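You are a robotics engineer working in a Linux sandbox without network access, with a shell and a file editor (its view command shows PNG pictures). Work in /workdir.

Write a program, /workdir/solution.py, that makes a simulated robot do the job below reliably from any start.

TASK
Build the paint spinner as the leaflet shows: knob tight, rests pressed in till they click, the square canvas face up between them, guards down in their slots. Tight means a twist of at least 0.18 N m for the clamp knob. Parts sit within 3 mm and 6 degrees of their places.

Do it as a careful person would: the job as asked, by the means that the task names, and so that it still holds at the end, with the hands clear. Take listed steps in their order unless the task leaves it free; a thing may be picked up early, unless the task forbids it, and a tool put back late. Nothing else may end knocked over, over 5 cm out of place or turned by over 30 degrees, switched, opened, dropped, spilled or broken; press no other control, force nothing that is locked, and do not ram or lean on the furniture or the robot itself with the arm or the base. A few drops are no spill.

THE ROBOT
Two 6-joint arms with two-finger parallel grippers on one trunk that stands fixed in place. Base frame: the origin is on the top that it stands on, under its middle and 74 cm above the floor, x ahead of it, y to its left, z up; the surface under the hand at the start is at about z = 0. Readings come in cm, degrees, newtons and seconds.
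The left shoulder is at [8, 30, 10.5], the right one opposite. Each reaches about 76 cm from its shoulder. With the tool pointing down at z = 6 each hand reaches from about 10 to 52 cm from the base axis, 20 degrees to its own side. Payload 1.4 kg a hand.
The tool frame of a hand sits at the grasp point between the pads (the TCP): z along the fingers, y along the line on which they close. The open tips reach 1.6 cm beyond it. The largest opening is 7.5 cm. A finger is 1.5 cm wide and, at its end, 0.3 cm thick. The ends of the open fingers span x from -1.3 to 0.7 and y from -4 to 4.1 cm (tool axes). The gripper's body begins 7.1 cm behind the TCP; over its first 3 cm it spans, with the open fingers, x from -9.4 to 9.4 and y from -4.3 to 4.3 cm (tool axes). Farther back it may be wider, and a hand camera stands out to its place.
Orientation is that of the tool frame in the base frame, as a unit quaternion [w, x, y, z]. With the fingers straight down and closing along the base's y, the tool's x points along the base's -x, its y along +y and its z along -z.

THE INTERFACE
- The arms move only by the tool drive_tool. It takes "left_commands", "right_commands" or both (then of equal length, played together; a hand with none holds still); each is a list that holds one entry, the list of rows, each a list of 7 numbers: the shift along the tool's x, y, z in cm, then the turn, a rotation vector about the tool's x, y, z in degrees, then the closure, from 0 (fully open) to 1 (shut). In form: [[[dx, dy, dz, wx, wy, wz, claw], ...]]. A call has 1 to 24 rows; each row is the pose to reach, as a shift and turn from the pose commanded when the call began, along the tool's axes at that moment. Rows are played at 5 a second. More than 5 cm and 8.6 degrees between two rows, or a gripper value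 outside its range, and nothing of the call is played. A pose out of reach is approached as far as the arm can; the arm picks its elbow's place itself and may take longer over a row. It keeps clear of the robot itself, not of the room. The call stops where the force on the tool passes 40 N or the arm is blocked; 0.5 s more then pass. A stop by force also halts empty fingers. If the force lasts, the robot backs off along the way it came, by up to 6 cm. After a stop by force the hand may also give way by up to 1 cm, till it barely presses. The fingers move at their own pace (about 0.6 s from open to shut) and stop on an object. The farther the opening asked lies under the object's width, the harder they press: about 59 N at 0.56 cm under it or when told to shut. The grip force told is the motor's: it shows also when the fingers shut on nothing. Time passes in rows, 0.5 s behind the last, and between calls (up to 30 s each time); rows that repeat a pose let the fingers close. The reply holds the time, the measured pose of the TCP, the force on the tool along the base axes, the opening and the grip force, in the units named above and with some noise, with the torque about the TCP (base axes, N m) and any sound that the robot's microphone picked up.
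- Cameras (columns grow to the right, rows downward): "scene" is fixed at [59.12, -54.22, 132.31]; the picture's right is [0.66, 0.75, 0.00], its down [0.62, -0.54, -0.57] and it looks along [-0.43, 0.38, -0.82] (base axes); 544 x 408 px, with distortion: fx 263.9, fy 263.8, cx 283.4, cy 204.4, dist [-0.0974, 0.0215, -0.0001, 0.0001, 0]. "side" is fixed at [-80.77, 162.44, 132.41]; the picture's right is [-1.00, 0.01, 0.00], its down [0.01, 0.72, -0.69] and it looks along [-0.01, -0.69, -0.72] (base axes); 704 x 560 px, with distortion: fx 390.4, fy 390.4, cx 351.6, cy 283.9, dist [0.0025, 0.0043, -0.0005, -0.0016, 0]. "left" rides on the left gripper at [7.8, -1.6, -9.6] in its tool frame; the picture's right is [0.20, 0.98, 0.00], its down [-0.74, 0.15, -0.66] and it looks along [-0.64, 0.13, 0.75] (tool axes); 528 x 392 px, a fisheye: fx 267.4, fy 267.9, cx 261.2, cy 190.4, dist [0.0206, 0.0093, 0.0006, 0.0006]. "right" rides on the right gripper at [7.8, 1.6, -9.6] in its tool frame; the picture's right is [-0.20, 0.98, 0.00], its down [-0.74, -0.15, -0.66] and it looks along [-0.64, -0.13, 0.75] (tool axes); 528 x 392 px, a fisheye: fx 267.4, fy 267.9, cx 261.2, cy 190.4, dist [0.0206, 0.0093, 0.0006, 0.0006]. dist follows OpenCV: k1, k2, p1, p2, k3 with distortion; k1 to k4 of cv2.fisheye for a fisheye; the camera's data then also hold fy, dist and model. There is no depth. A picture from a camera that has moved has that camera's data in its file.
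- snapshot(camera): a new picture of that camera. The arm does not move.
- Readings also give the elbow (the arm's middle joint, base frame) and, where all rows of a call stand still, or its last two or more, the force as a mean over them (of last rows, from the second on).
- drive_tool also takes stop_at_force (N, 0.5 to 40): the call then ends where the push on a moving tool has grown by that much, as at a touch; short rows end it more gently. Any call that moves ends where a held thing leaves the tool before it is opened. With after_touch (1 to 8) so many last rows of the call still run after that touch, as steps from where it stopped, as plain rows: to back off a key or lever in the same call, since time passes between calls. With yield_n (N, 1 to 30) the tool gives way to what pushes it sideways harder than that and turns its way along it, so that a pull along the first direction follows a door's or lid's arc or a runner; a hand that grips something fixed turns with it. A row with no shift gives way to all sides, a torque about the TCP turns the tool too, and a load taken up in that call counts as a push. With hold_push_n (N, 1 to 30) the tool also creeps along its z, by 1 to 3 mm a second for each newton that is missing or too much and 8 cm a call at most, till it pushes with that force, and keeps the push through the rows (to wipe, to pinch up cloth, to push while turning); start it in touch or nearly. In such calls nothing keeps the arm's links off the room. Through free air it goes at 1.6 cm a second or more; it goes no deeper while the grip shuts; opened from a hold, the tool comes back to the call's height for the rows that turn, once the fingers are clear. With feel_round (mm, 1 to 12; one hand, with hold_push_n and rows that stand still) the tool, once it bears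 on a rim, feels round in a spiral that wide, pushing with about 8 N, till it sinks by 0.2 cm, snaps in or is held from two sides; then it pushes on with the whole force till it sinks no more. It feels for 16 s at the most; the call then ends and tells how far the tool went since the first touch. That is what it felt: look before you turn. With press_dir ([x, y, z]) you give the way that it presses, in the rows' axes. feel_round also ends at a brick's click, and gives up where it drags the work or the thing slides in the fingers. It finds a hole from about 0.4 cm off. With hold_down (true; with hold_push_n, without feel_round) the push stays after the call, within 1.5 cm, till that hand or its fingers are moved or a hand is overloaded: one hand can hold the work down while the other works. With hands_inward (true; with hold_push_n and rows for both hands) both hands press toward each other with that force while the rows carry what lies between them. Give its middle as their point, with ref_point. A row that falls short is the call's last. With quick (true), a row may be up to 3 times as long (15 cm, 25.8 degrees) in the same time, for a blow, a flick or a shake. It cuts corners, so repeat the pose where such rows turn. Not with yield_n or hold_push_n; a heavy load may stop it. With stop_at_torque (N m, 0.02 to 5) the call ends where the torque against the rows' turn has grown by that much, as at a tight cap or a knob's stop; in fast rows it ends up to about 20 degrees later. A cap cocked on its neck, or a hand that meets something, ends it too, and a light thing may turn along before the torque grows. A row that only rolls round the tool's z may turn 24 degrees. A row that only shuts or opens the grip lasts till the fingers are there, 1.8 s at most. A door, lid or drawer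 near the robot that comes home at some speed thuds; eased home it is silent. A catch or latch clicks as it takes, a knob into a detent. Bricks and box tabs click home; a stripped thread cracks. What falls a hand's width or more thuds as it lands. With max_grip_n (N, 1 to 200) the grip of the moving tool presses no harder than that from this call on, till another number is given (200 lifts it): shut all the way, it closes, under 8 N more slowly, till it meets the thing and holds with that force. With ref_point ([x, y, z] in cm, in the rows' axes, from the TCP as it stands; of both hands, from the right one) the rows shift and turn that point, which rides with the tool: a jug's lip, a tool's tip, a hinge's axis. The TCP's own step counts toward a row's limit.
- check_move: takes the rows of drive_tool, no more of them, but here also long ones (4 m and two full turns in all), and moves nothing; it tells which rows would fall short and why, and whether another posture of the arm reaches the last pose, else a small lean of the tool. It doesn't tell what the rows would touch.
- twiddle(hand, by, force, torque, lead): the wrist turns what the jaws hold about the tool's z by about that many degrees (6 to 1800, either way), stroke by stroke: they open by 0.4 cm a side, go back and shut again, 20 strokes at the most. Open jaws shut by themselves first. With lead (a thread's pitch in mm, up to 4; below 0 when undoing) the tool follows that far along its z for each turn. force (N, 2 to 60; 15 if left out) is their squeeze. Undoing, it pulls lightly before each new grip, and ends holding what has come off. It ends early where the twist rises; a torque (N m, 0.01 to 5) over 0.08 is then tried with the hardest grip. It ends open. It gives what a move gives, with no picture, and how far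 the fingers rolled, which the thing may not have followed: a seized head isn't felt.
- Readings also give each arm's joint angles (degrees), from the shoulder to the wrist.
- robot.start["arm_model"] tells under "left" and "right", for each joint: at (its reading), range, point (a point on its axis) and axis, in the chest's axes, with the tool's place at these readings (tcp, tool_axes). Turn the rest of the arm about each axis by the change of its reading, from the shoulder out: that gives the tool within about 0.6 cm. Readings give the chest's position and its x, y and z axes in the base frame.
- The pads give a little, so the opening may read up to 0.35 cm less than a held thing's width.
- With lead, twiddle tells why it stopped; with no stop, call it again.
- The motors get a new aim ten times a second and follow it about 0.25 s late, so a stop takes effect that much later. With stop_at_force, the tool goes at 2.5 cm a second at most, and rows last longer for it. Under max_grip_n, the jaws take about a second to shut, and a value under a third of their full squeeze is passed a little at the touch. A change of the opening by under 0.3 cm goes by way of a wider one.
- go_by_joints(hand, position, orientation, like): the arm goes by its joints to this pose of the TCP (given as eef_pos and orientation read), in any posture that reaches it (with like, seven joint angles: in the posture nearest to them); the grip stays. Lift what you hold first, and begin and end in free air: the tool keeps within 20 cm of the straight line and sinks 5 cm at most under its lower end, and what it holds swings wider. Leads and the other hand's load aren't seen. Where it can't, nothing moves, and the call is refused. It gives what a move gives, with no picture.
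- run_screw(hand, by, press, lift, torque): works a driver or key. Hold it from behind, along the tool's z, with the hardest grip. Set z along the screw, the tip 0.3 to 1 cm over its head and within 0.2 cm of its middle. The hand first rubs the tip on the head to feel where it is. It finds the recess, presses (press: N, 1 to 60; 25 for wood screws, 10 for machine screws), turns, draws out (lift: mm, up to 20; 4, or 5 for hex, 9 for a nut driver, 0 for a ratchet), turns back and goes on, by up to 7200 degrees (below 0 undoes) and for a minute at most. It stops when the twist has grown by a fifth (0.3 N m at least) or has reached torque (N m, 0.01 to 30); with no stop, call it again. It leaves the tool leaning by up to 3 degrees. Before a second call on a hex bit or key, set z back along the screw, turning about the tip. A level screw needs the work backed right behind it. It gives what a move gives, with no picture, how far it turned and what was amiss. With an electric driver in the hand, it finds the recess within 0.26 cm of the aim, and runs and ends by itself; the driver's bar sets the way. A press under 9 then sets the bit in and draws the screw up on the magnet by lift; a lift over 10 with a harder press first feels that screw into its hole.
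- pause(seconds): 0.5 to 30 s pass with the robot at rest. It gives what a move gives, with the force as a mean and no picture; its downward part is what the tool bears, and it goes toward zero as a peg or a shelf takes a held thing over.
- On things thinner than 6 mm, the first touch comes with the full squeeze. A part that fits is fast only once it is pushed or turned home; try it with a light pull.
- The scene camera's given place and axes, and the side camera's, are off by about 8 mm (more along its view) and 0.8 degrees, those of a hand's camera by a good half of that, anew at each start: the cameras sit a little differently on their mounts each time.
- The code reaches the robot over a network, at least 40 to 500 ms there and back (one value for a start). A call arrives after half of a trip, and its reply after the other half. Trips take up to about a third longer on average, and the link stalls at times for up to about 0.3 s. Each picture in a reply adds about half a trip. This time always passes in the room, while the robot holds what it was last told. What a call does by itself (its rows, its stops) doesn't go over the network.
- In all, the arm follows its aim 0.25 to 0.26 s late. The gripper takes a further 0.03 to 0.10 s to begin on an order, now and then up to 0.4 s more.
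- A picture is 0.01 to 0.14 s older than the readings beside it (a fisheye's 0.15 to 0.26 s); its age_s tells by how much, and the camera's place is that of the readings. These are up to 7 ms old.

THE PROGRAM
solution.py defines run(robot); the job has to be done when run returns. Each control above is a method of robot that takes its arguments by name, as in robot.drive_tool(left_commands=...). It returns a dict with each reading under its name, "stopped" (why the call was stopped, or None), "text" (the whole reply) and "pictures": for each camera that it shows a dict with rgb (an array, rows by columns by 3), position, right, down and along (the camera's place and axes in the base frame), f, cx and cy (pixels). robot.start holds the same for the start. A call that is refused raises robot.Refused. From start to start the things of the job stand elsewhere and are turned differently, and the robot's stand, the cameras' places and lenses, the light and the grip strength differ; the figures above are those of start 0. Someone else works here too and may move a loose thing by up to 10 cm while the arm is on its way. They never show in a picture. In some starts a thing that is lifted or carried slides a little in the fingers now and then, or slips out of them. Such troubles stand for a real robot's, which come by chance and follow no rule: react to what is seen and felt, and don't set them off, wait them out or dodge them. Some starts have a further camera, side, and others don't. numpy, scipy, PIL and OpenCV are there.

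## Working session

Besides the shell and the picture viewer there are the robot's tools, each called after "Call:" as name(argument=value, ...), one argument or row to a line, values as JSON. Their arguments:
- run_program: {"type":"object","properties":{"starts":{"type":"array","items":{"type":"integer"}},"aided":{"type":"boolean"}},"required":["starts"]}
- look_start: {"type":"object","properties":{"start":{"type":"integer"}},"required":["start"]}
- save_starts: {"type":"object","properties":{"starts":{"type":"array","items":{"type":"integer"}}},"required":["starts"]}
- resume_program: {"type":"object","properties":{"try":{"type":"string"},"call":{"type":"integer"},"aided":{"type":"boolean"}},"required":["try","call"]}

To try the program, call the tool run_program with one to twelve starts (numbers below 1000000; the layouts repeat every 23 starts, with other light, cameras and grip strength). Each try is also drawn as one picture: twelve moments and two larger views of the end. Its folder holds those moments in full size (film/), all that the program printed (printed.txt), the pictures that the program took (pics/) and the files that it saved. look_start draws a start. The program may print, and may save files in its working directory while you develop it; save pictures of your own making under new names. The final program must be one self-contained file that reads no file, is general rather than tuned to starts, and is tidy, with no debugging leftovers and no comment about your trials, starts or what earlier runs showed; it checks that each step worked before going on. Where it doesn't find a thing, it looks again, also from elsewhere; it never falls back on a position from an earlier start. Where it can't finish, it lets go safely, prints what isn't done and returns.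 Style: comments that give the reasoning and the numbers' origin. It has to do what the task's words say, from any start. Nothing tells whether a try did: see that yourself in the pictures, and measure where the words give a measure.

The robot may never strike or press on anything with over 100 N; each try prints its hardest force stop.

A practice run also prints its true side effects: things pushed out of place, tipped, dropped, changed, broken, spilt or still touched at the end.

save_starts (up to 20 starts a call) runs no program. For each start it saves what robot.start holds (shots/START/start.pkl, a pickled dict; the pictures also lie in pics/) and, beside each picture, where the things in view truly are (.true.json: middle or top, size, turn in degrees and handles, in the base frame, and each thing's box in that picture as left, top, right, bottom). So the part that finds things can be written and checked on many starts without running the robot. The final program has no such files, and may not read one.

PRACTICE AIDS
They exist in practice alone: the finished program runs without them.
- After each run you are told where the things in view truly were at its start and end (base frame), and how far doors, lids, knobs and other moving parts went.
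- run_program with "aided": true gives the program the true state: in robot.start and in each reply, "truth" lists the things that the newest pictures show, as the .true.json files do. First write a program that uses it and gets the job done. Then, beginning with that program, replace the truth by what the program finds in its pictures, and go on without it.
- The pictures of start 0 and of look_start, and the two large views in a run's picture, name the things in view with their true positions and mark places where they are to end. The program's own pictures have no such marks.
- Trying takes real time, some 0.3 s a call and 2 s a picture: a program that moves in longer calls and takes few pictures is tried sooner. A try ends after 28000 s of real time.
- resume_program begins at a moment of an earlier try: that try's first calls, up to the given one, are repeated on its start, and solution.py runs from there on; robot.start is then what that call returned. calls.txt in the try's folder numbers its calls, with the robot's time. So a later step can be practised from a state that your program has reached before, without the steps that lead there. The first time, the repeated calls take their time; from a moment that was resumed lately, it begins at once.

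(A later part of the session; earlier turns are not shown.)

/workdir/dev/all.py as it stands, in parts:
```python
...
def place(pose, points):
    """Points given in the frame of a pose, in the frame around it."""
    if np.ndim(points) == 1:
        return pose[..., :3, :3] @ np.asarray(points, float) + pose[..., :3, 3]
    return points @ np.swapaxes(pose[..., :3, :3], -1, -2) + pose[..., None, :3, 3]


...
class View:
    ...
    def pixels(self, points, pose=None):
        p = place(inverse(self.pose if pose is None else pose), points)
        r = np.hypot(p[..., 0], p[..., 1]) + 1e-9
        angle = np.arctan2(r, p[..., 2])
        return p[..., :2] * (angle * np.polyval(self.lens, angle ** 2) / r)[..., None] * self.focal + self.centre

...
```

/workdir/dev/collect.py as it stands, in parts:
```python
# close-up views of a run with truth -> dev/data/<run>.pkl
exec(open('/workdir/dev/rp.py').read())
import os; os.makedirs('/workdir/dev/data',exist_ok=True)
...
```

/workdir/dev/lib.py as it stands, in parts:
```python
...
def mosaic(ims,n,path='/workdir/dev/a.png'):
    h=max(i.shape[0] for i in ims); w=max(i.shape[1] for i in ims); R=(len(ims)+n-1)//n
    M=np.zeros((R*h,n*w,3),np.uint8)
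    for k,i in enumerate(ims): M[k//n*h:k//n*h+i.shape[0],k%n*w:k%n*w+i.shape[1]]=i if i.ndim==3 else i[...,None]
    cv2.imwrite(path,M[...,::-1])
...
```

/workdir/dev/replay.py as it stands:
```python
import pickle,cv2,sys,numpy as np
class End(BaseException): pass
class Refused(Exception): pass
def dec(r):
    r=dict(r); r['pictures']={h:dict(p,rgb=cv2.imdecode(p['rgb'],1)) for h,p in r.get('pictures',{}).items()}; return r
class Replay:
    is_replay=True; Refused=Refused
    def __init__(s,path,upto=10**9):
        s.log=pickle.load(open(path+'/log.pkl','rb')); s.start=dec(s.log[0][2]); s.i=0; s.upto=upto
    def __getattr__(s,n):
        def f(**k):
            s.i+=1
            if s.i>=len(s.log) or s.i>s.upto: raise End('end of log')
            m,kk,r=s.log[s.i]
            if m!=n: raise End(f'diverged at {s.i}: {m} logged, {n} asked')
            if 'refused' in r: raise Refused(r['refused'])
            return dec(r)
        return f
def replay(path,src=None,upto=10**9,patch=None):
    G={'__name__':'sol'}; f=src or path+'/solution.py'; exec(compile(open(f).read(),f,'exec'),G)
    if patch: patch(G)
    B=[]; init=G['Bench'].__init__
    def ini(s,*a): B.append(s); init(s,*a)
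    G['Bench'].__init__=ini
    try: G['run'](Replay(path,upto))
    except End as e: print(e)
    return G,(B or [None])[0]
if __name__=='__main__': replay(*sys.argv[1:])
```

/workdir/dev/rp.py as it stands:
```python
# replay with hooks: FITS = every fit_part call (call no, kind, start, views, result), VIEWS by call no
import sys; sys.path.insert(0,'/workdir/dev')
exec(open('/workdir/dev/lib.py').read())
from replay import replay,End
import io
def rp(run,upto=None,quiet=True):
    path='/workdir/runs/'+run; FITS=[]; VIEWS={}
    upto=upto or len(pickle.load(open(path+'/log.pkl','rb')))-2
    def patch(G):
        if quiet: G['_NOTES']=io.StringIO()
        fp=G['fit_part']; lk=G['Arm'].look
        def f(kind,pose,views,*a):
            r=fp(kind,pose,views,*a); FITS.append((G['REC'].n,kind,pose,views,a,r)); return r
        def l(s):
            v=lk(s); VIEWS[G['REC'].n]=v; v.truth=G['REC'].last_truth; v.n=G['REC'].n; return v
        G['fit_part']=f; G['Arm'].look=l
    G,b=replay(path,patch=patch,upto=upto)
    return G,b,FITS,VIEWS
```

```bash
cd /workdir; cut -c1-200 runs/021_start7/notes.txt | grep -v "anchor\|refit" | head -120; cat /tmp/a /tmp/b
```

```text
[355 779s] more F3,1,3 M0.38 w3.07  | kno -0.2,-0.1 z7.7 y78 t1 | bla -0.2,-0.2 z6.5 y-61 t1 | hub -0.2,-0.1 z2.9 y95 t1
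[361 786s] steady -4.72 0 2 25
[369 802s] cross gripped left F-2,3,0 M0.00 w2.54  | ora -0.1,-0.1 z6.5 y-143 t0
[369 802s] == rest 115 right 0.07 [ 0.1   0.   -0.99] [-0.33  0.    2.  ] 5.0 (4.41 -5.90 7.65 t0.0 y7.7)
[371 806s] sight rest 0.84 [0.11 0.02 0.1 ]
[374 811s] sight rest 0.82 [-0.05 -0.05  0.06]
[375 812s] gripped 2.64 [0.03 0.   0.16 0.   0.29 0.  ]
[379 819s] held rest 0.47 [-0.01  0.    0.01 -0.37 -0.39  0.  ] (4.45 -6.13 11.38 t1.4 y7.8)  | res 4.4,-6.1 z10.4 y132 t1
[386 828s] held rest 0.44 [-0.03  0.01  0.01 -0.15  0.07  0.  ] (4.14 -5.48 9.07 t0.3 y7.6)  | res 4.1,-5.5 z8.2 y132 t0
[392 839s] slide 0.8 (4.24 -5.55 8.63 t0.5 y8.2) F-5,-1,-2 M-0.01 w2.64  | res 4.2,-5.5 z7.8 y132 t1
[393 841s] bear 7 ('F-1,2,5 M-0.02 w2.54', array([-0.09,  0.09, -0.43])) ('F3,0,5 M0.02 w2.64', array([ 0.08, -0.01, -0.18]))  | ora -0.0,-0.1 z6.5 y-142 t0 | res 4.2,-5.6 z7.4 y132 t1
[394 848s] stopped: stopped in row 2 (right hand): it sank and bears again, or is held from two sides; the commanded pose is now the measured one
[394 848s] text: the right tool went since the first touch: [0.03, 0.0, -0.61]
[394 848s] text: heard: snap
[394 848s] felt -0.63 F1,0,8 M0.01 w2.64  | res 4.3,-5.6 z6.8 y132 t1
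[395 850s] bear 12 ('F-2,3,8 M-0.01 w2.54', array([-0.09,  0.06, -0.41])) ('F-1,-1,15 M0.02 w2.64', array([ 0.03, -0.07, -0.3 ]))  | ora 0.1,-0.1 z6.5 y-142 t1 | res 4.3,-5.6 z6.7 y132 t1
[396 852s] bear 17 ('F-2,2,16 M0.03 w2.54', array([-0.18, -0.02, -0.55])) ('F0,-1,21 M-0.01 w2.64', array([ 0.03, -0.03, -0.45]))  | ora 0.1,-0.1 z6.4 y-142 t1 | res 4.3,-5.6 z6.6 y132 t1
[397 854s] bear 22 ('F-2,2,23 M0.05 w2.54', array([-0.2 ,  0.16, -0.85])) ('F0,0,26 M-0.01 w2.64', array([-0.11, -0.05, -0.62]))  | ora 0.1,-0.1 z6.4 y-142 t1 | res 4.3,-5.6 z6.6 y132 t1
[398 856s] bear 27 ('F-2,3,26 M0.05 w2.54', array([-0.24,  0.19, -1.28])) ('F0,-1,27 M0.01 w2.64', array([-0.11, -0.05, -0.96]))  | ora 0.1,-0.1 z6.4 y-142 t1 | res 4.3,-5.6 z6.6 y132 t1
[399 857s] bear 32 ('F-4,6,31 M0.00 w2.54', array([-0.32,  0.18, -1.6 ])) ('F0,-1,32 M0.04 w2.64', array([-0.14, -0.04, -1.12]))  | ora 0.1,-0.1 z6.4 y-142 t1 | res 4.3,-5.6 z6.6 y132 t1
[400 859s] bear 0 ('F3,-5,-2 M0.03 w2.54', array([-0.09,  0.03,  0.14])) ('F4,0,3 M-0.02 w2.64', array([-0.01,  0.06, -0.18]))  | ora -0.0,-0.1 z6.5 y-142 t2 | res 4.2,-5.5 z6.6 y132 t1
[401 862s] slide 3.4 (4.03 -5.45 10.67 t2.0 y8.1) F-7,0,-10 M0.02 w2.64  | res 4.0,-5.3 z9.7 y132 t2
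[403 862s] held rest 0.44 [ 0.    0.    0.01  0.1  -0.48  0.  ] (4.05 -5.38 10.69 t1.8 y8.2)  | res 4.0,-5.3 z9.7 y132 t2
[408 868s] held rest 0.43 [-0.01  0.01  0.01  0.    0.14 -0.  ] (4.07 -5.44 9.23 t0.4 y7.5)  | res 4.0,-5.4 z8.3 y132 t1
[411 874s] slide 0.8 (4.15 -5.66 8.58 t0.3 y7.4) F1,3,3 M-0.03 w2.64  | res 4.1,-5.6 z7.6 y131 t1
[412 876s] bear 7 ('F0,1,0 M-0.02 w2.54', array([-0.06, -0.08, -0.17])) ('F-1,0,0 M-0.02 w2.64', array([ 0.08,  0.01, -0.51]))  | ora -0.0,-0.2 z6.5 y-142 t1 | res 4.3,-5.7 z7.0 y132 t1
[413 893s] text: the right tool went since the first touch: [0.0, -0.08, -0.33]
[413 893s] felt -0.48 F0,1,8 M-0.03 w2.64  | res 4.2,-5.8 z6.5 y131 t1
[414 895s] bear 12 ('F1,-2,13 M-0.15 w2.54', array([-0.06, -0.09, -0.29])) ('F2,1,22 M-0.03 w2.64', array([-0.05, -0.04, -0.27]))  | ora 0.1,-0.3 z6.4 y-142 t2 | res 4.2,-5.8 z6.5 y131 t1
[415 896s] bear 17 ('F-1,1,19 M-0.09 w2.54', array([-0.11, -0.09, -0.45])) ('F2,1,26 M0.00 w2.64', array([-0.19, -0.08, -0.47]))  | ora 0.1,-0.3 z6.4 y-142 t2 | res 4.2,-5.8 z6.5 y131 t1
[416 898s] bear 22 ('F-3,4,23 M-0.05 w2.54', array([-0.1 , -0.01, -0.66])) ('F1,0,27 M-0.01 w2.64', array([-0.18, -0.03, -0.72]))  | ora 0.1,-0.3 z6.3 y-143 t2 | res 4.2,-5.8 z6.4 y131 t0
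[417 900s] bear 27 ('F-2,3,26 M-0.07 w2.54', array([-0.2 ,  0.07, -1.25])) ('F1,0,31 M0.02 w2.64', array([-0.19, -0.13, -0.9 ]))  | ora 0.1,-0.3 z6.3 y-143 t2 | res 4.2,-5.8 z6.5 y131 t0
[418 902s] bear 0 ('F-2,3,-7 M-0.08 w2.54', array([ 0.02, -0.06,  0.36])) ('F-3,0,3 M-0.01 w2.64', array([-0.05, -0.05, -0.06]))  | ora -0.0,-0.2 z6.5 y-143 t3 | res 4.2,-5.7 z6.5 y131 t1
[419 904s] slide 3.4 (4.02 -5.42 10.50 t0.5 y7.8) F-7,2,-10 M0.03 w2.64  | res 4.0,-5.4 z9.5 y132 t1
[421 904s] held rest 0.43 [ 0.01 -0.   -0.01  0.16  0.19 -0.  ] (4.09 -5.64 10.44 t0.9 y7.6)  | res 4.0,-5.4 z9.5 y132 t1
[424 907s] held rest 0.43 [-0.01 -0.    0.01 -0.05  0.    0.  ] (3.90 -5.49 9.31 t0.4 y5.6)  | res 3.9,-5.5 z8.4 y130 t0
[430 918s] slide 0.8 (4.03 -5.80 8.59 t0.2 y5.6) F2,4,2 M0.00 w2.64  | res 4.0,-5.8 z7.7 y130 t1
[431 920s] bear 7 ('F-2,4,0 M-0.09 w2.54', array([ 0.01, -0.02, -0.07])) ('F-3,2,-2 M0.02 w2.64', array([ 0.12,  0.02, -0.39]))  | ora -0.0,-0.3 z6.6 y-143 t1 | res 4.1,-5.8 z7.2 y130 t1
[432 937s] text: the right tool went since the first touch: [0.07, -0.01, -0.2]
[432 937s] felt -0.6 F0,2,8 M0.02 w2.64  | res 4.2,-5.8 z6.6 y129 t1
[433 939s] bear 12 ('F1,-1,11 M-0.12 w2.54', array([-0.07, -0.11, -0.31])) ('F-1,2,19 M0.00 w2.64', array([-0.  , -0.02, -0.26]))  | ora -0.0,-0.3 z6.4 y-143 t2 | res 4.2,-5.9 z6.5 y129 t1
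[434 941s] bear 17 ('F0,1,18 M-0.07 w2.54', array([-0.07, -0.09, -0.45])) ('F-1,2,24 M0.03 w2.64', array([-0.09, -0.05, -0.44]))  | ora -0.0,-0.3 z6.4 y-143 t2 | res 4.2,-5.9 z6.5 y129 t1
[435 943s] bear 22 ('F-2,4,23 M-0.08 w2.54', array([-0.17, -0.03, -0.74])) ('F-1,3,27 M-0.01 w2.64', array([-0.14, -0.07, -0.79]))  | ora -0.0,-0.3 z6.4 y-143 t2 | res 4.2,-5.9 z6.5 y129 t1
[436 944s] bear 27 ('F-3,4,26 M-0.13 w2.54', array([-0.23,  0.02, -1.27])) ('F2,3,31 M0.00 w2.64', array([-0.18, -0.08, -0.97]))  | ora -0.0,-0.3 z6.4 y-143 t2 | res 4.2,-5.9 z6.5 y129 t1
[437 946s] bear 0 ('F0,0,-5 M-0.13 w2.54', array([-0.01, -0.21,  0.24])) ('F3,3,6 M-0.01 w2.64', array([ 0.  , -0.05, -0.14]))  | ora -0.0,-0.3 z6.4 y-143 t3 | res 4.2,-5.9 z6.4 y129 t1
[438 949s] slide 3.4 (4.04 -5.62 10.36 t0.8 y5.6) F-6,2,-9 M0.01 w2.64  | res 4.0,-5.4 z9.4 y130 t1
[440 949s] held rest 0.43 [ 0.01  0.01 -0.01  0.06  0.05 -0.  ] (3.98 -5.44 10.32 t0.8 y5.5)  | res 4.0,-5.4 z9.4 y130 t1
[447 958s] held rest 0.43 [ 0.   -0.01 -0.   -0.06 -0.17 -0.  ] (4.10 -5.69 9.18 t1.1 y7.6)  | res 4.1,-5.7 z8.2 y132 t2
[451 966s] slide 0.8 (4.20 -5.63 8.62 t0.6 y8.0) F1,1,3 M0.03 w2.64  | res 4.2,-5.6 z7.7 y132 t0
[452 968s] bear 7 ('F-2,3,-1 M-0.03 w2.54', array([ 0.15, -0.24, -0.16])) ('F-7,2,-2 M0.03 w2.64', array([ 0.11, -0.1 , -0.56]))  | ora 0.1,-0.2 z6.5 y-142 t1 | res 4.3,-5.7 z7.0 y132 t1
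[453 985s] text: the right tool went since the first touch: [0.14, 0.11, -0.18]
[453 985s] felt -0.51 F-1,1,8 M0.02 w2.64  | res 4.4,-5.6 z6.6 y132 t2
[454 987s] bear 12 ('F-1,2,10 M0.04 w2.54', array([ 0.09, -0.36, -0.14])) ('F-1,0,22 M0.01 w2.64', array([ 0.06, -0.04, -0.39]))  | ora 0.2,-0.2 z6.4 y-142 t3 | res 4.5,-5.6 z6.3 y132 t2
[455 989s] bear 17 ('F-1,1,19 M0.04 w2.54', array([ 0.02, -0.37, -0.32])) ('F-2,1,27 M0.03 w2.64', array([-0.05, -0.05, -0.57]))  | ora 0.2,-0.2 z6.4 y-142 t4 | res 4.5,-5.7 z6.3 y132 t2
[456 991s] bear 22 ('F-2,4,23 M0.09 w2.54', array([-0.04, -0.29, -0.65])) ('F-1,0,28 M0.01 w2.64', array([-0.07, -0.04, -0.9 ]))  | ora 0.2,-0.3 z6.4 y-142 t4 | res 4.5,-5.7 z6.3 y132 t2
[457 992s] bear 27 ('F-2,3,26 M0.09 w2.54', array([-0.13, -0.2 , -1.15])) ('F-3,0,32 M0.00 w2.64', array([-0.07, -0.05, -1.03]))  | ora 0.2,-0.3 z6.4 y-142 t4 | res 4.5,-5.7 z6.3 y132 t2
[458 994s] bear 0 ('F-1,3,-6 M0.03 w2.54', array([ 0.09, -0.42,  0.46])) ('F0,1,6 M-0.05 w2.64', array([ 0.13,  0.06, -0.21]))  | ora 0.2,-0.2 z6.4 y-141 t5 | res 4.5,-5.6 z6.3 y132 t2
[459 997s] slide 3.4 (4.53 -5.48 10.21 t1.6 y7.7) F-8,1,-9 M-0.04 w2.64  | res 4.6,-5.5 z9.2 y132 t2
[461 997s] held rest 0.44 [0.01 0.   0.   0.02 0.13 0.  ] (4.78 -5.91 10.17 t1.8 y7.7)  | res 4.6,-5.5 z9.2 y132 t2
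[467 1005s] held rest 0.57 [-0.02 -0.    0.02 -0.44  0.79 -0.  ] (4.86 -5.01 9.18 t1.7 y16.2)  | res 4.6,-5.0 z8.3 y140 t1
[473 1016s] slide 0.8 (4.87 -4.97 8.71 t0.6 y15.7) F0,-2,10 M0.03 w2.64  | res 4.6,-5.0 z7.9 y139 t1
[474 1017s] bear 7 ('F1,0,12 M0.17 w2.54', array([-0.  ,  0.03,  0.42])) ('F-5,-2,13 M0.00 w2.64', array([ 0.05, -0.05, -0.07]))  | ora 0.3,0.4 z7.4 y-140 t0 | res 4.7,-5.1 z7.7 y139 t1
[475 1034s] text: the right tool went since the first touch: [0.0, -0.13, -0.24]
[475 1034s] felt -0.11 F-2,-2,9 M-0.02 w2.64  | res 4.8,-5.2 z7.4 y139 t2
[476 1036s] bear 0 ('F3,-4,2 M0.10 w2.54', array([ 0.14, -0.06,  0.5 ])) ('F-2,-1,4 M0.00 w2.64', array([ 0., -0.,  0.]))  | ora 0.4,0.3 z7.1 y-140 t1 | res 4.8,-5.2 z7.4 y139 t2
[477 1038s] slide 3.4 (4.79 -5.18 10.55 t0.6 y15.8) F-7,-3,-8 M-0.02 w2.64  | res 4.6,-5.2 z9.6 y140 t1
[477 1038s] TROUBLE Trouble('the rest does not click')
[478 1043s] text: heard: pop
[483 1051s] stopped: stopped in row 6 (right hand): the force on the tool changed by as much as was asked; the commanded pose now lies on the row's line, as far along as t
[483 1051s] slide -0.25 (-12.41 -26.44 2.06 t2.8 y-50.2) F0,2,-1 M-0.02 w2.64 
[489 1060s] steady -4.67 0 2 25
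[495 1069s] cross gripped left F2,-3,3 M0.05 w2.54  | ora -0.0,-0.1 z6.5 y-140 t0
[495 1069s] == rest 117 right 0.08 [ 0.21  0.   -0.98] [-0.38  0.    2.03] 5.0 (4.46 -5.55 7.65 t0.0 y9.2)
[497 1074s] sight rest 0.87 [ 0.11 -0.11  0.11]
[499 1077s] sight rest 0.82 [-0.03  0.08  0.08]
[500 1079s] gripped 2.64 [-0.08 -0.    0.18 -0.   -0.06  0.  ]
[504 1084s] held rest 0.45 [ 0.03  0.01  0.02  0.01 -0.23  0.  ] (4.46 -5.50 11.02 t0.2 y9.3)  | res 4.1,-5.0 z10.2 y133 t1
[507 1088s] held rest 0.4 [-0.02 -0.    0.04 -0.56 -0.25 -0.  ] (4.97 -5.04 8.96 t0.5 y15.4)  | res 4.7,-4.6 z8.1 y139 t0
[513 1098s] slide 0.8 (5.05 -5.06 8.59 t0.3 y14.9) F4,0,5 M0.01 w2.64  | res 4.7,-4.5 z7.7 y139 t0
[514 1100s] bear 7 ('F1,-1,9 M0.04 w2.54', array([-0.05, -0.08, -0.27])) ('F0,0,10 M-0.02 w2.64', array([-0.01,  0.02, -0.08]))  | ora 0.1,-0.1 z6.5 y-140 t0 | res 4.7,-4.5 z7.6 y139 t0
[515 1117s] text: the right tool went since the first touch: [0.03, -0.07, 0.01]
[515 1117s] felt 0.1 F0,0,8 M0.03 w2.64  | res 4.8,-4.6 z7.6 y139 t1
[516 1119s] bear 0 ('F0,1,-2 M-0.07 w2.54', array([-0.04, -0.14,  0.02])) ('F1,0,5 M0.03 w2.64', array([-0.07,  0.01,  0.  ]))  | ora 0.1,-0.1 z6.4 y-140 t1 | res 4.7,-4.6 z7.6 y138 t1
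[517 1121s] slide 3.4 (4.36 -5.16 10.69 t1.1 y14.9) F-4,0,-2 M0.00 w2.64  | res 4.0,-4.6 z9.8 y139 t1
[519 1121s] held rest 0.56 [ 0.01 -0.    0.01 -0.07 -0.37  0.  ] (4.35 -5.16 10.69 t0.8 y14.8)  | res 4.1,-4.6 z9.8 y139 t1
[526 1131s] held rest 0.55 [-0.02  0.01  0.02  0.07 -0.07 -0.  ] (4.89 -5.11 8.90 t0.4 y15.5)  | res 4.6,-4.6 z7.9 y139 t1
[532 1142s] slide 0.8 (4.98 -5.10 8.49 t0.4 y14.6) F4,1,3 M-0.03 w2.64  | res 4.7,-4.5 z7.6 y139 t0
[533 1144s] bear 7 ('F0,-1,11 M0.07 w2.54', array([-0.14, -0.06, -0.17])) ('F-2,0,8 M0.01 w2.64', array([-0.01,  0.02, -0.16]))  | ora -0.0,-0.1 z6.4 y-140 t1 | res 4.7,-4.5 z7.6 y139 t0
[534 1161s] text: the right tool went since the first touch: [-0.01, -0.05, 0.05]
[534 1161s] felt 0.1 F0,0,8 M0.05 w2.64  | res 4.7,-4.5 z7.6 y139 t0
[535 1163s] bear 0 ('F2,-3,2 M0.02 w2.54', array([ 0.02, -0.13,  0.12])) ('F-2,-1,5 M-0.01 w2.64', array([-0.01,  0.02, -0.06]))  | ora 0.1,-0.1 z6.4 y-140 t1 | res 4.7,-4.5 z7.5 y139 t0
[536 1165s] slide 3.4 (4.85 -4.94 10.62 t0.7 y15.1) F-5,0,-2 M0.01 w2.64  | res 4.6,-4.5 z9.7 y139 t1
[538 1165s] held rest 0.68 [ 0.01 -0.   -0.01  0.2   0.35 -0.  ] (4.85 -4.96 10.60 t1.0 y15.1)  | res 4.6,-4.5 z9.7 y139 t1
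[541 1168s] held rest 0.47 [ 0.2  -0.02 -0.14 -0.55 -4.99 -0.02] (4.92 -5.89 8.93 t4.7 y7.9)  | res 4.4,-5.2 z8.1 y132 t1
[544 1174s] slide 0.8 (4.62 -5.89 8.30 t0.5 y8.8) F4,0,2 M0.01 w2.64  | res 4.3,-5.4 z7.4 y133 t6
[545 1176s] bear 7 ('F-2,4,5 M-0.02 w2.54', array([-0.04, -0.11, -0.15])) ('F-3,-1,5 M0.02 w2.64', array([-0.08, -0.11, -0.25]))  | ora 0.1,-0.1 z6.5 y-140 t1 | res 4.3,-5.4 z7.4 y133 t5
[546 1193s] text: the right tool went since the first touch: [0.04, -0.06, 0.04]
[546 1193s] felt -0.0 F0,0,8 M0.01 w2.64  | res 4.4,-5.5 z7.4 y132 t5
[547 1195s] bear 0 ('F-1,1,-1 M-0.02 w2.54', array([ 0.02, -0.13,  0.11])) ('F2,1,7 M0.03 w2.64', array([-0.03, -0.03, -0.04]))  | ora 0.1,-0.2 z6.5 y-140 t1 | res 4.3,-5.5 z7.4 y132 t5
[548 1197s] slide 3.4 (4.27 -5.96 10.69 t0.8 y8.3) F-4,-1,-1 M0.03 w2.64  | res 3.9,-5.4 z9.8 y132 t6
[550 1197s] held rest 0.61 [-0.08  0.    0.06  0.25  3.86 -0.01] (4.19 -5.98 10.74 t4.6 y8.3)  | res 3.9,-5.4 z9.8 y132 t6
[554 1202s] held rest 0.43 [-0.07  0.01  0.05  0.11  1.24 -0.  ] (4.29 -6.27 9.17 t1.4 y5.4)  | res 4.1,-5.6 z8.3 y130 t1
[560 1213s] slide 0.8 (4.46 -6.16 8.58 t0.1 y5.5) F2,0,2 M-0.02 w2.64  | res 4.2,-5.7 z7.8 y129 t0
[561 1214s] bear 7 ('F-3,4,6 M0.01 w2.54', array([ 0.01, -0.13, -0.12])) ('F-1,0,8 M-0.01 w2.64', array([-0.03, -0.02, -0.22]))  | ora 0.1,-0.2 z6.5 y-140 t1 | res 4.1,-5.6 z7.5 y129 t1
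[562 1231s] text: the right tool went since the first touch: [0.03, -0.03, 0.03]
[562 1231s] felt 0.09 F0,0,8 M0.05 w2.64  | res 4.1,-5.6 z7.5 y129 t1
[563 1233s] bear 0 ('F2,-3,2 M-0.04 w2.54', array([ 0.08, -0.15,  0.1 ])) ('F0,0,6 M0.01 w2.64', array([-0.02,  0.  ,  0.01]))  | ora 0.1,-0.2 z6.5 y-140 t1 | res 4.1,-5.6 z7.5 y129 t1
[564 1235s] slide 3.4 (3.84 -6.14 10.76 t1.0 y5.1) F-4,-1,-2 M-0.01 w2.64  | res 3.6,-5.6 z9.9 y129 t1
[566 1235s] held rest 0.48 [-0.01  0.01  0.02  0.24 -0.4   0.  ] (3.83 -6.14 10.78 t0.7 y5.1)  | res 3.6,-5.6 z9.9 y129 t1
[573 1245s] held rest 0.59 [ 0.07 -0.01 -0.07 -0.35 -0.16 -0.  ] (4.82 -6.10 8.80 t0.4 y9.2)  | res 4.5,-5.6 z8.0 y133 t1
[579 1256s] slide 0.8 (4.73 -6.08 8.57 t0.8 y7.5) F0,0,1 M0.02 w2.64  | res 4.4,-5.5 z7.8 y132 t1
[580 1258s] bear 7 ('F-2,3,7 M0.02 w2.54', array([-0.01, -0.13, -0.15])) ('F-3,0,5 M-0.02 w2.64', array([-0.04,  0.08, -0.24]))  | ora 0.1,-0.2 z6.4 y-140 t1 | res 4.3,-5.5 z7.5 y132 t1
[581 1275s] text: the right tool went since the first touch: [0.04, -0.08, 0.04]
[581 1275s] felt 0.1 F0,0,8 M0.01 w2.64  | res 4.4,-5.5 z7.5 y132 t2
[582 1276s] bear 0 ('F3,-6,3 M-0.02 w2.54', array([ 0.02, -0.16,  0.03])) ('F2,0,8 M0.00 w2.64', array([-0.02, -0.02, -0.01]))  | ora 0.1,-0.2 z6.5 y-140 t1 | res 4.3,-5.6 z7.5 y132 t2
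[583 1279s] slide 3.4 (4.21 -6.16 10.71 t1.4 y8.2) F-4,0,-2 M0.03 w2.64  | res 3.9,-5.6 z9.9 y132 t2
[583 1279s] TROUBLE Trouble('the rest does not click')
[591 1295s] stopped: stopped in row 6 (right hand): the force on the tool changed by as much as was asked; the commanded pose now lies on the row's line, as far along as t
[591 1295s] slide -0.25 (-18.07 -24.93 2.23 t0.2 y-47.2) F-3,1,1 M0.01 w2.64 
[597 1304s] steady -4.72 0 2 25
0 BEA l5 SPA r0 BEA l5 HUB r0 BLA r0 ORA r0 KNO r0 RES (-4,0) r0 RES (-3,45) r0 RES (-3,90) r0 RES (-3,90) r0 CAN r4 GUA l2 GUA l1 GUA l6 GUA !no hand can bring a guard to a free slot !no hand can bring a guard to a free slot !no hand can bring a guard to a free slot FAILED Trouble('no hand can bring a guard to a free slot') | cpu 56 sim 1238
2 BEA r2 SPA !no hand can take the spacer !no hand can take the spacer !no hand can take the spacer FAILED Trouble('no hand can take the spacer') | cpu 17 sim 80
4 BEA r0 SPA r0 BEA r0 HUB r0 BLA !no hand can take the black arm !no hand can take the black arm !no hand can take the black arm FAILED Trouble('no hand can take the black arm') | cpu 80 sim 235
6 BEA r0 SPA r1 BEA r0 HUB r0 BLA r2 ORA r1 KNO r0 RES (-5,0) r1 RES (-4,0) r3 RES (-3,105) r2 RES (-3,90) r2 CAN r3 [15s] GUA l3 [20s] GUA r2 GUA l0 GUA l0 | cpu 70 sim 1278
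8 BEA r0 SPA r0 BEA r0 HUB r0 BLA r0 ORA r0 KNO r0 RES (-5,0) r0 RES (-4,0) r0 RES (-3,-120) r4 RES (-3,-90) r5 CAN r3 [17s] GUA l4 GUA r1 GUA l1 GUA l1 | cpu 68 sim 1259
10 BEA r0 SPA r0 BEA r0 HUB r0 BLA r1 ORA r1 KNO r0 RES (-5,0) r4 RES (-4,0) r1 RES (-3,-105) r7 RES (-3,-90) r7 CAN r3 [17s] GUA l3 GUA l2 GUA l0 GUA l0 | cpu 70 sim 1274
12 BEA l1 SPA r0 BEA r1 HUB r0 BLA l3 ORA r2 KNO r0 RES (-5,0) r7 RES (-4,-75) r7 RES (-3,-90) r7 RES (-3,-90) r7 CAN r4 [17s] GUA l4 [17s] GUA l2 GUA l0 GUA l0 | cpu 83 sim 1239
14 BEA r0 SPA r0 BEA r0 HUB r1 BLA r2 [18s] ORA r1 KNO r0 RES (-3,-30) r0 RES (-3,-90) r0 RES (-3,-90) r0 RES (-3,-90) r0 CAN r4 GUA r0 [54s] GUA r0 GUA l2 GUA !no hand can bring a guard to a free slot !no hand can bring a guard to a free slot !no hand can bring a guard to a free slot FAILED Trouble('no hand can bring a guard to a free slot') | cpu 105 sim 1230
16 BEA r2 SPA r0 BEA r0 HUB r1 BLA r2 ORA r1 KNO r0 RES (-4,0) r0 RES (-3,75) r0 RES (-3,105) r0 RES (-3,90) r0 CAN r4 GUA r0 [52s] GUA r0 GUA l2 GUA !no hand can bring a guard to a free slot !no hand can bring a guard to a free slot !no hand can bring a guard to a free slot FAILED Trouble('no hand can bring a guard to a free slot') | cpu 100 sim 1221
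18 BEA r0 SPA r0 BEA r0 HUB r0 BLA r0 ORA r0 KNO r1 RES (-4,0) r0 RES (-4,45) r0 RES (-3,90) r1 RES (-3,90) r1 CAN r3 GUA l4 GUA r1 GUA l1 GUA l1 | cpu 78 sim 1357
20 BEA r0 SPA r0 BEA r0 HUB r0 BLA r0 ORA r0 KNO r0 RES (-5,0) r1 RES (-4,0) r0 RES (-3,-120) r1 RES (-3,-90) r1 CAN r3 [17s] GUA l3 GUA r4 [20s] GUA l0 GUA l0 | cpu 75 sim 1286
22 BEA r0 SPA r0 BEA r0 HUB r0 BLA r1 ORA r1 KNO r1 RES (-5,0) r1 RES (-4,45) r3 RES (-3,90) r3 RES (-3,90) r3 CAN r4 [16s] GUA l3 GUA l0 GUA l0 [39s] GUA !no hand can bring a guard to a free slot !no hand can bring a guard to a free slot !no hand can bring a guard to a free slot FAILED Trouble('no hand can bring a guard to a free slot') | cpu 101 sim 1230
1 BEA r0 SPA !no hand can take the spacer !no hand can take the spacer !no hand can take the spacer FAILED Trouble('no hand can take the spacer') | cpu 11 sim 81
3 BEA r1 SPA r1 BEA r0 HUB r1 BLA r1 ORA r1 KNO r0 RES (-4,0) r1 RES (-4,0) r2 RES (-3,120) r2 RES (-3,90) r2 CAN r3 GUA l2 GUA l4 [19s] GUA l0 GUA l0 | cpu 68 sim 1255
5 BEA r0 SPA r0 BEA r0 HUB r0 BLA l4 ORA r1 KNO r0 RES (-5,0) r3 RES (-4,0) r1 RES (-3,-105) r7 RES (-3,-90) r4 CAN r3 [16s] GUA l2 GUA l2 GUA l0 GUA l0 | cpu 57 sim 1221
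7 BEA r0 SPA r0 BEA r0 HUB r0 BLA r0 ORA r0 KNO r0 RES (-4,0) r0 RES (-3,60) r0 RES (-3,90) r0 RES (-3,90) r0 CAN r4 GUA l4 GUA r1 GUA l1 GUA l1 | cpu 56 sim 1317
9 BEA r0 SPA r0 BEA r0 HUB r0 BLA r2 ORA r1 KNO r1 RES (-5,0) r3 RES (-4,0) r1 RES (-3,-105) r7 RES (-3,-90) r7 CAN r3 [19s] GUA l3 GUA l1 GUA l0 GUA l0 | cpu 62 sim 1221
11 BEA r0 SPA r0 BEA r0 HUB r1 BLA r0 ORA r0 KNO r0 RES (-4,0) r0 RES (-3,75) r0 RES (-3,90) r0 RES (-3,90) r0 CAN r4 GUA r0 [39s] GUA l7 FAILED orkdir/dev/all.py", line 1777, in carry
    self.go(arm, arm.joints_for(hold.tool_at(hold.seat.depth + 2.5)), None, 2, [arm.joints_for(hold.tool_at(0))])
    ~~~~~~~^^^^^^^^^^^^^^^^^^^^^^^^^^^^^^^^^^^^^^^^^^^^^^^^^^^^^^^^^^^^^^^^^^^^^^^^^^^^^^^^^^^^^^^^^^^^^^^^^^^^^^
  File "/workdir/dev/all.py", line 1141, in go
    way = arm.find_way(q, opening, 2.5)
  File "/workdir/dev/all.py", line 386, in find_way
    if free(*ends):
       ~~~~^^^^^^^
  File "/workdir/dev/all.py", line 377, in free
    q = np.clip(np.linspace(a, b, int(np.abs(b - a).max() / 2.5) + 3), Q_MIN + 1, Q_MAX - 1)
                                  ~~~^^^^^^^^^^^^^^^^^^^^^^^^^^^
ValueError: cannot convert float NaN to integer
 | cpu 79 sim 1140
13 BEA r0 SPA r0 BEA r0 HUB r0 BLA r0 ORA r0 KNO r0 RES (-5,0) r0 RES (-3,75) r0 RES (-3,75) r0 RES (-3,90) r0 CAN r3 GUA r1 GUA r1 GUA l1 GUA !no hand can bring a guard to a free slot !no hand can bring a guard to a free slot !no hand can bring a guard to a free slot FAILED Trouble('no hand can bring a guard to a free slot') | cpu 63 sim 1205
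15 BEA r0 SPA r0 BEA r0 HUB r0 BLA r0 ORA r0 KNO r0 RES (-5,0) r1 RES (-4,0) r0 RES (-3,-120) r1 RES (-3,-90) r1 CAN r3 GUA r3 [20s] GUA l3 GUA l0 GUA l0 | cpu 68 sim 1319
17 BEA r0 SPA r0 BEA r0 HUB r0 BLA r1 ORA r0 KNO r0 RES (-5,0) r1 RES (-4,45) r3 RES (-3,90) r2 RES (-3,90) r2 CAN r3 [16s] GUA l3 GUA r2 GUA l1 GUA l0 | cpu 61 sim 1322
19 BEA r0 SPA r0 BEA r1 HUB l4 BLA r0 ORA r0 KNO r0 RES (-4,0) r0 RES (-4,45) !no free way for the left arm (-4,45) !no free way for the left arm (-4,45) !no free way for the left arm FAILED Trouble('no free way for the left arm') | cpu 66 sim 580
21 BEA r0 SPA r0 BEA r0 HUB r0 BLA !no hand can take the black arm !no hand can take the black arm !no hand can take the black arm FAILED Trouble('no hand can take the black arm') | cpu 61 sim 268
```

```bash
cd /workdir; tail -3 runs/021_start7/notes.txt; cut -c1-200 runs/021_start7/notes.txt | grep "anchor\|refit" | awk '{n=substr($1,2)+0; if (n<406 || (n>459 && n<470) || (n>486 && n<510)) print}'
```

```text
<run_path>.Trouble: the fingers shut to 0.0 cm on the cross

[727 1593s] real 1803 cpu 20 {'drive_tool': 1697, 'snapshot': 86}
[360 786s] anchor right 6 [-0.06  0.11  0.08]
[361 786s] refit black arm 0.36 (0.09 -0.27 6.34 t0.4 y-52.9)  | bla -0.1,-0.2 z6.5 y-53 t0
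[361 786s] refit orange arm 0.7 (-0.01 -0.22 6.42 t0.4 y37.3)  | ora -0.1,-0.2 z6.5 y-143 t0
[365 796s] anchor left 9 [ 0.04  0.1  -0.04]
[366 796s] refit black arm 0.67 (0.08 -0.30 6.45 t0.2 y-52.3)  | bla -0.1,-0.2 z6.5 y-53 t0
[366 796s] refit orange arm 0.88 (0.01 -0.19 6.46 t0.2 y36.9)  | ora -0.1,-0.2 z6.5 y-143 t0
[378 819s] anchor right 4 [-0.04  0.14 -0.06]
[379 819s] anchor left 10 [0.03 0.12 0.06]
[379 819s] refit black arm 0.6 (-0.14 -0.03 6.51 t0.2 y-52.3)  | bla -0.1,0.0 z6.5 y-53 t0
[379 819s] refit orange arm 0.86 (-0.10 -0.07 6.48 t0.3 y37.7)  | ora -0.1,0.0 z6.5 y-143 t0
[385 828s] anchor right 4 [-0.02  0.06  0.03]
[386 828s] anchor left 11 [0.01 0.11 0.06]
[403 862s] anchor left 12 [0.03 0.04 0.04]
[403 862s] refit black arm 0.25 (-0.26 0.05 6.43 t0.0 y-53.4)  | bla -0.3,0.2 z7.1 y-52 t8
[403 862s] refit orange arm 0.13 (-0.37 0.10 6.43 t0.6 y38.4)  | ora -0.3,0.2 z8.0 y-142 t8
[461 997s] anchor left 12 [ 0.   -0.17  0.  ]
[461 997s] refit black arm 0.18 (0.09 0.03 6.47 t0.1 y-42.2)  | bla 0.2,-0.1 z7.5 y-51 t5
[461 997s] refit orange arm 0.12 (-0.04 0.14 6.45 t2.1 y45.5)  | ora 0.2,-0.1 z8.1 y-141 t5
[467 1005s] anchor left 11 [-0.1  -0.28  0.06]
[491 1063s] anchor left 9 [ 0.16 -0.59 -0.04]
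[492 1063s] refit black arm 0.61 (-0.02 -0.06 6.45 t0.3 y-50.8)  | bla 0.0,0.0 z6.5 y-50 t0
[492 1063s] refit orange arm 0.87 (0.04 -0.02 6.45 t0.2 y39.2)  | ora 0.0,0.0 z6.5 y-140 t0
[504 1084s] anchor left 4 [ 0.26 -0.44  0.01]
[504 1084s] refit black arm 0.19 (-0.01 -0.09 6.48 t0.1 y-45.0)  | bla -0.0,-0.1 z6.4 y-51 t0
[504 1084s] refit orange arm 0.35 (-0.14 -0.28 6.44 t1.2 y45.4)  | ora -0.0,-0.1 z6.5 y-140 t0
[507 1088s] anchor left 4 [ 0.26 -0.43  0.02]
```

```bash
cd /workdir && cat > /tmp/v.py <<'EOF'
exec(open('/workdir/dev/rp.py').read())
G,b,F,V=rp('021_start7',510)
print(list(V))
ims=[]
for n in (365,366,378,379,385,386,460,461,503,504,506,507):
    if n in V:
        v=V[n]; im=v.rgb.copy()
        for m,k,p,vs,a,r in F:
            if v in vs:
                tr=G['trace'](k,r[0],v,2.5,a[2] if len(a)>2 else ())
                if tr:
                    for q,me in zip(v.pixels(place(r[0],tr[0])),tr[3]): cv2.circle(im,tuple((q*8).round().astype(int)),6,(int(255*(1-me)),int(255*me),255*int(me<.5)),-1,cv2.LINE_AA,3)
        cv2.putText(im,str(n),(5,20),0,.7,(255,255,255),2); ims.append(im)
mosaic(ims,3)
EOF
python3 /tmp/v.py
```

```text
Traceback (most recent call last):
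  File "/tmp/v.py", line 2, in <module>
    G,b,F,V=rp('021_start7',510)
            ~~^^^^^^^^^^^^^^^^^^
  File "<string>", line 17, in rp
  File "/workdir/dev/replay.py", line 25, in replay
    try: G['run'](Replay(path,upto))
         ~~~~~~~~^^^^^^^^^^^^^^^^^^^
  File "/workdir/runs/021_start7/solution.py", line 2308, in run
    try: _run(REC)
         ~~~~^^^^^
  File "/workdir/runs/021_start7/solution.py", line 2241, in run
    b.install(plan,fin); checkpoint('done '+name,b)
    ~~~~~~~~~^^^^^^^^^^
  File "/workdir/runs/021_start7/solution.py", line 1874, in install
    hold = plan()
  File "/workdir/runs/021_start7/solution.py", line 2135, in plan_rest
    self.grip_cross(helper, lambda: self.steadying(number ^ 1).reshape(-1, 4, 4)[grasp], 50)
    ~~~~~~~~~~~~~~~^^^^^^^^^^^^^^^^^^^^^^^^^^^^^^^^^^^^^^^^^^^^^^^^^^^^^^^^^^^^^^^^^^^^^^^^^
  File "/workdir/runs/021_start7/solution.py", line 2103, in grip_cross
    raise Trouble(f"the fingers shut to {arm.width} cm on the cross")
sol.Trouble: the fingers shut to 0.0 cm on the cross
```

View /workdir/dev/a.png

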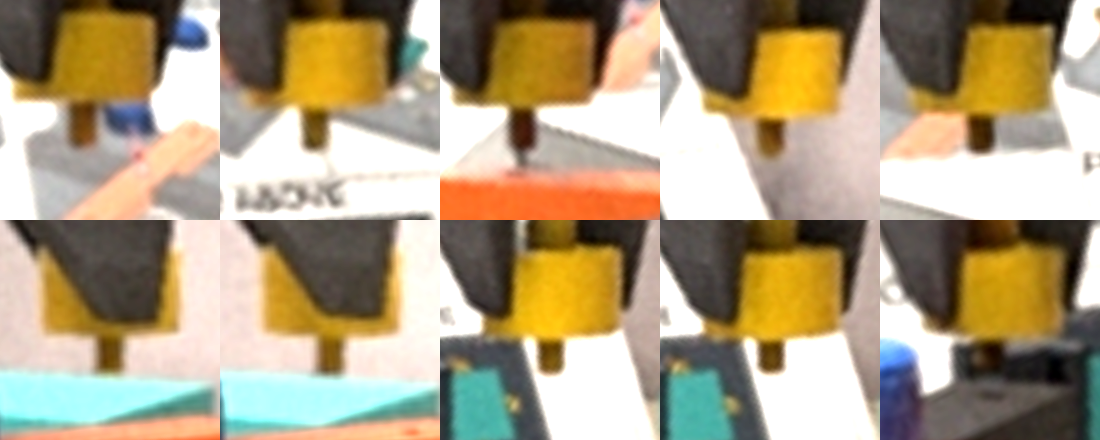

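```bash
cd /workdir && sed -i "s/510)/510-354)/" /tmp/v.py && python3 /tmp/v.py
```

```text
end of log
[360, 361, 365, 366, 371, 374, 378, 379, 385, 386, 402, 403, 407, 408, 420, 421, 423, 424, 439, 440, 446, 447, 460, 461, 466, 467, 491, 492, 497, 499, 503, 504, 506, 507]
```

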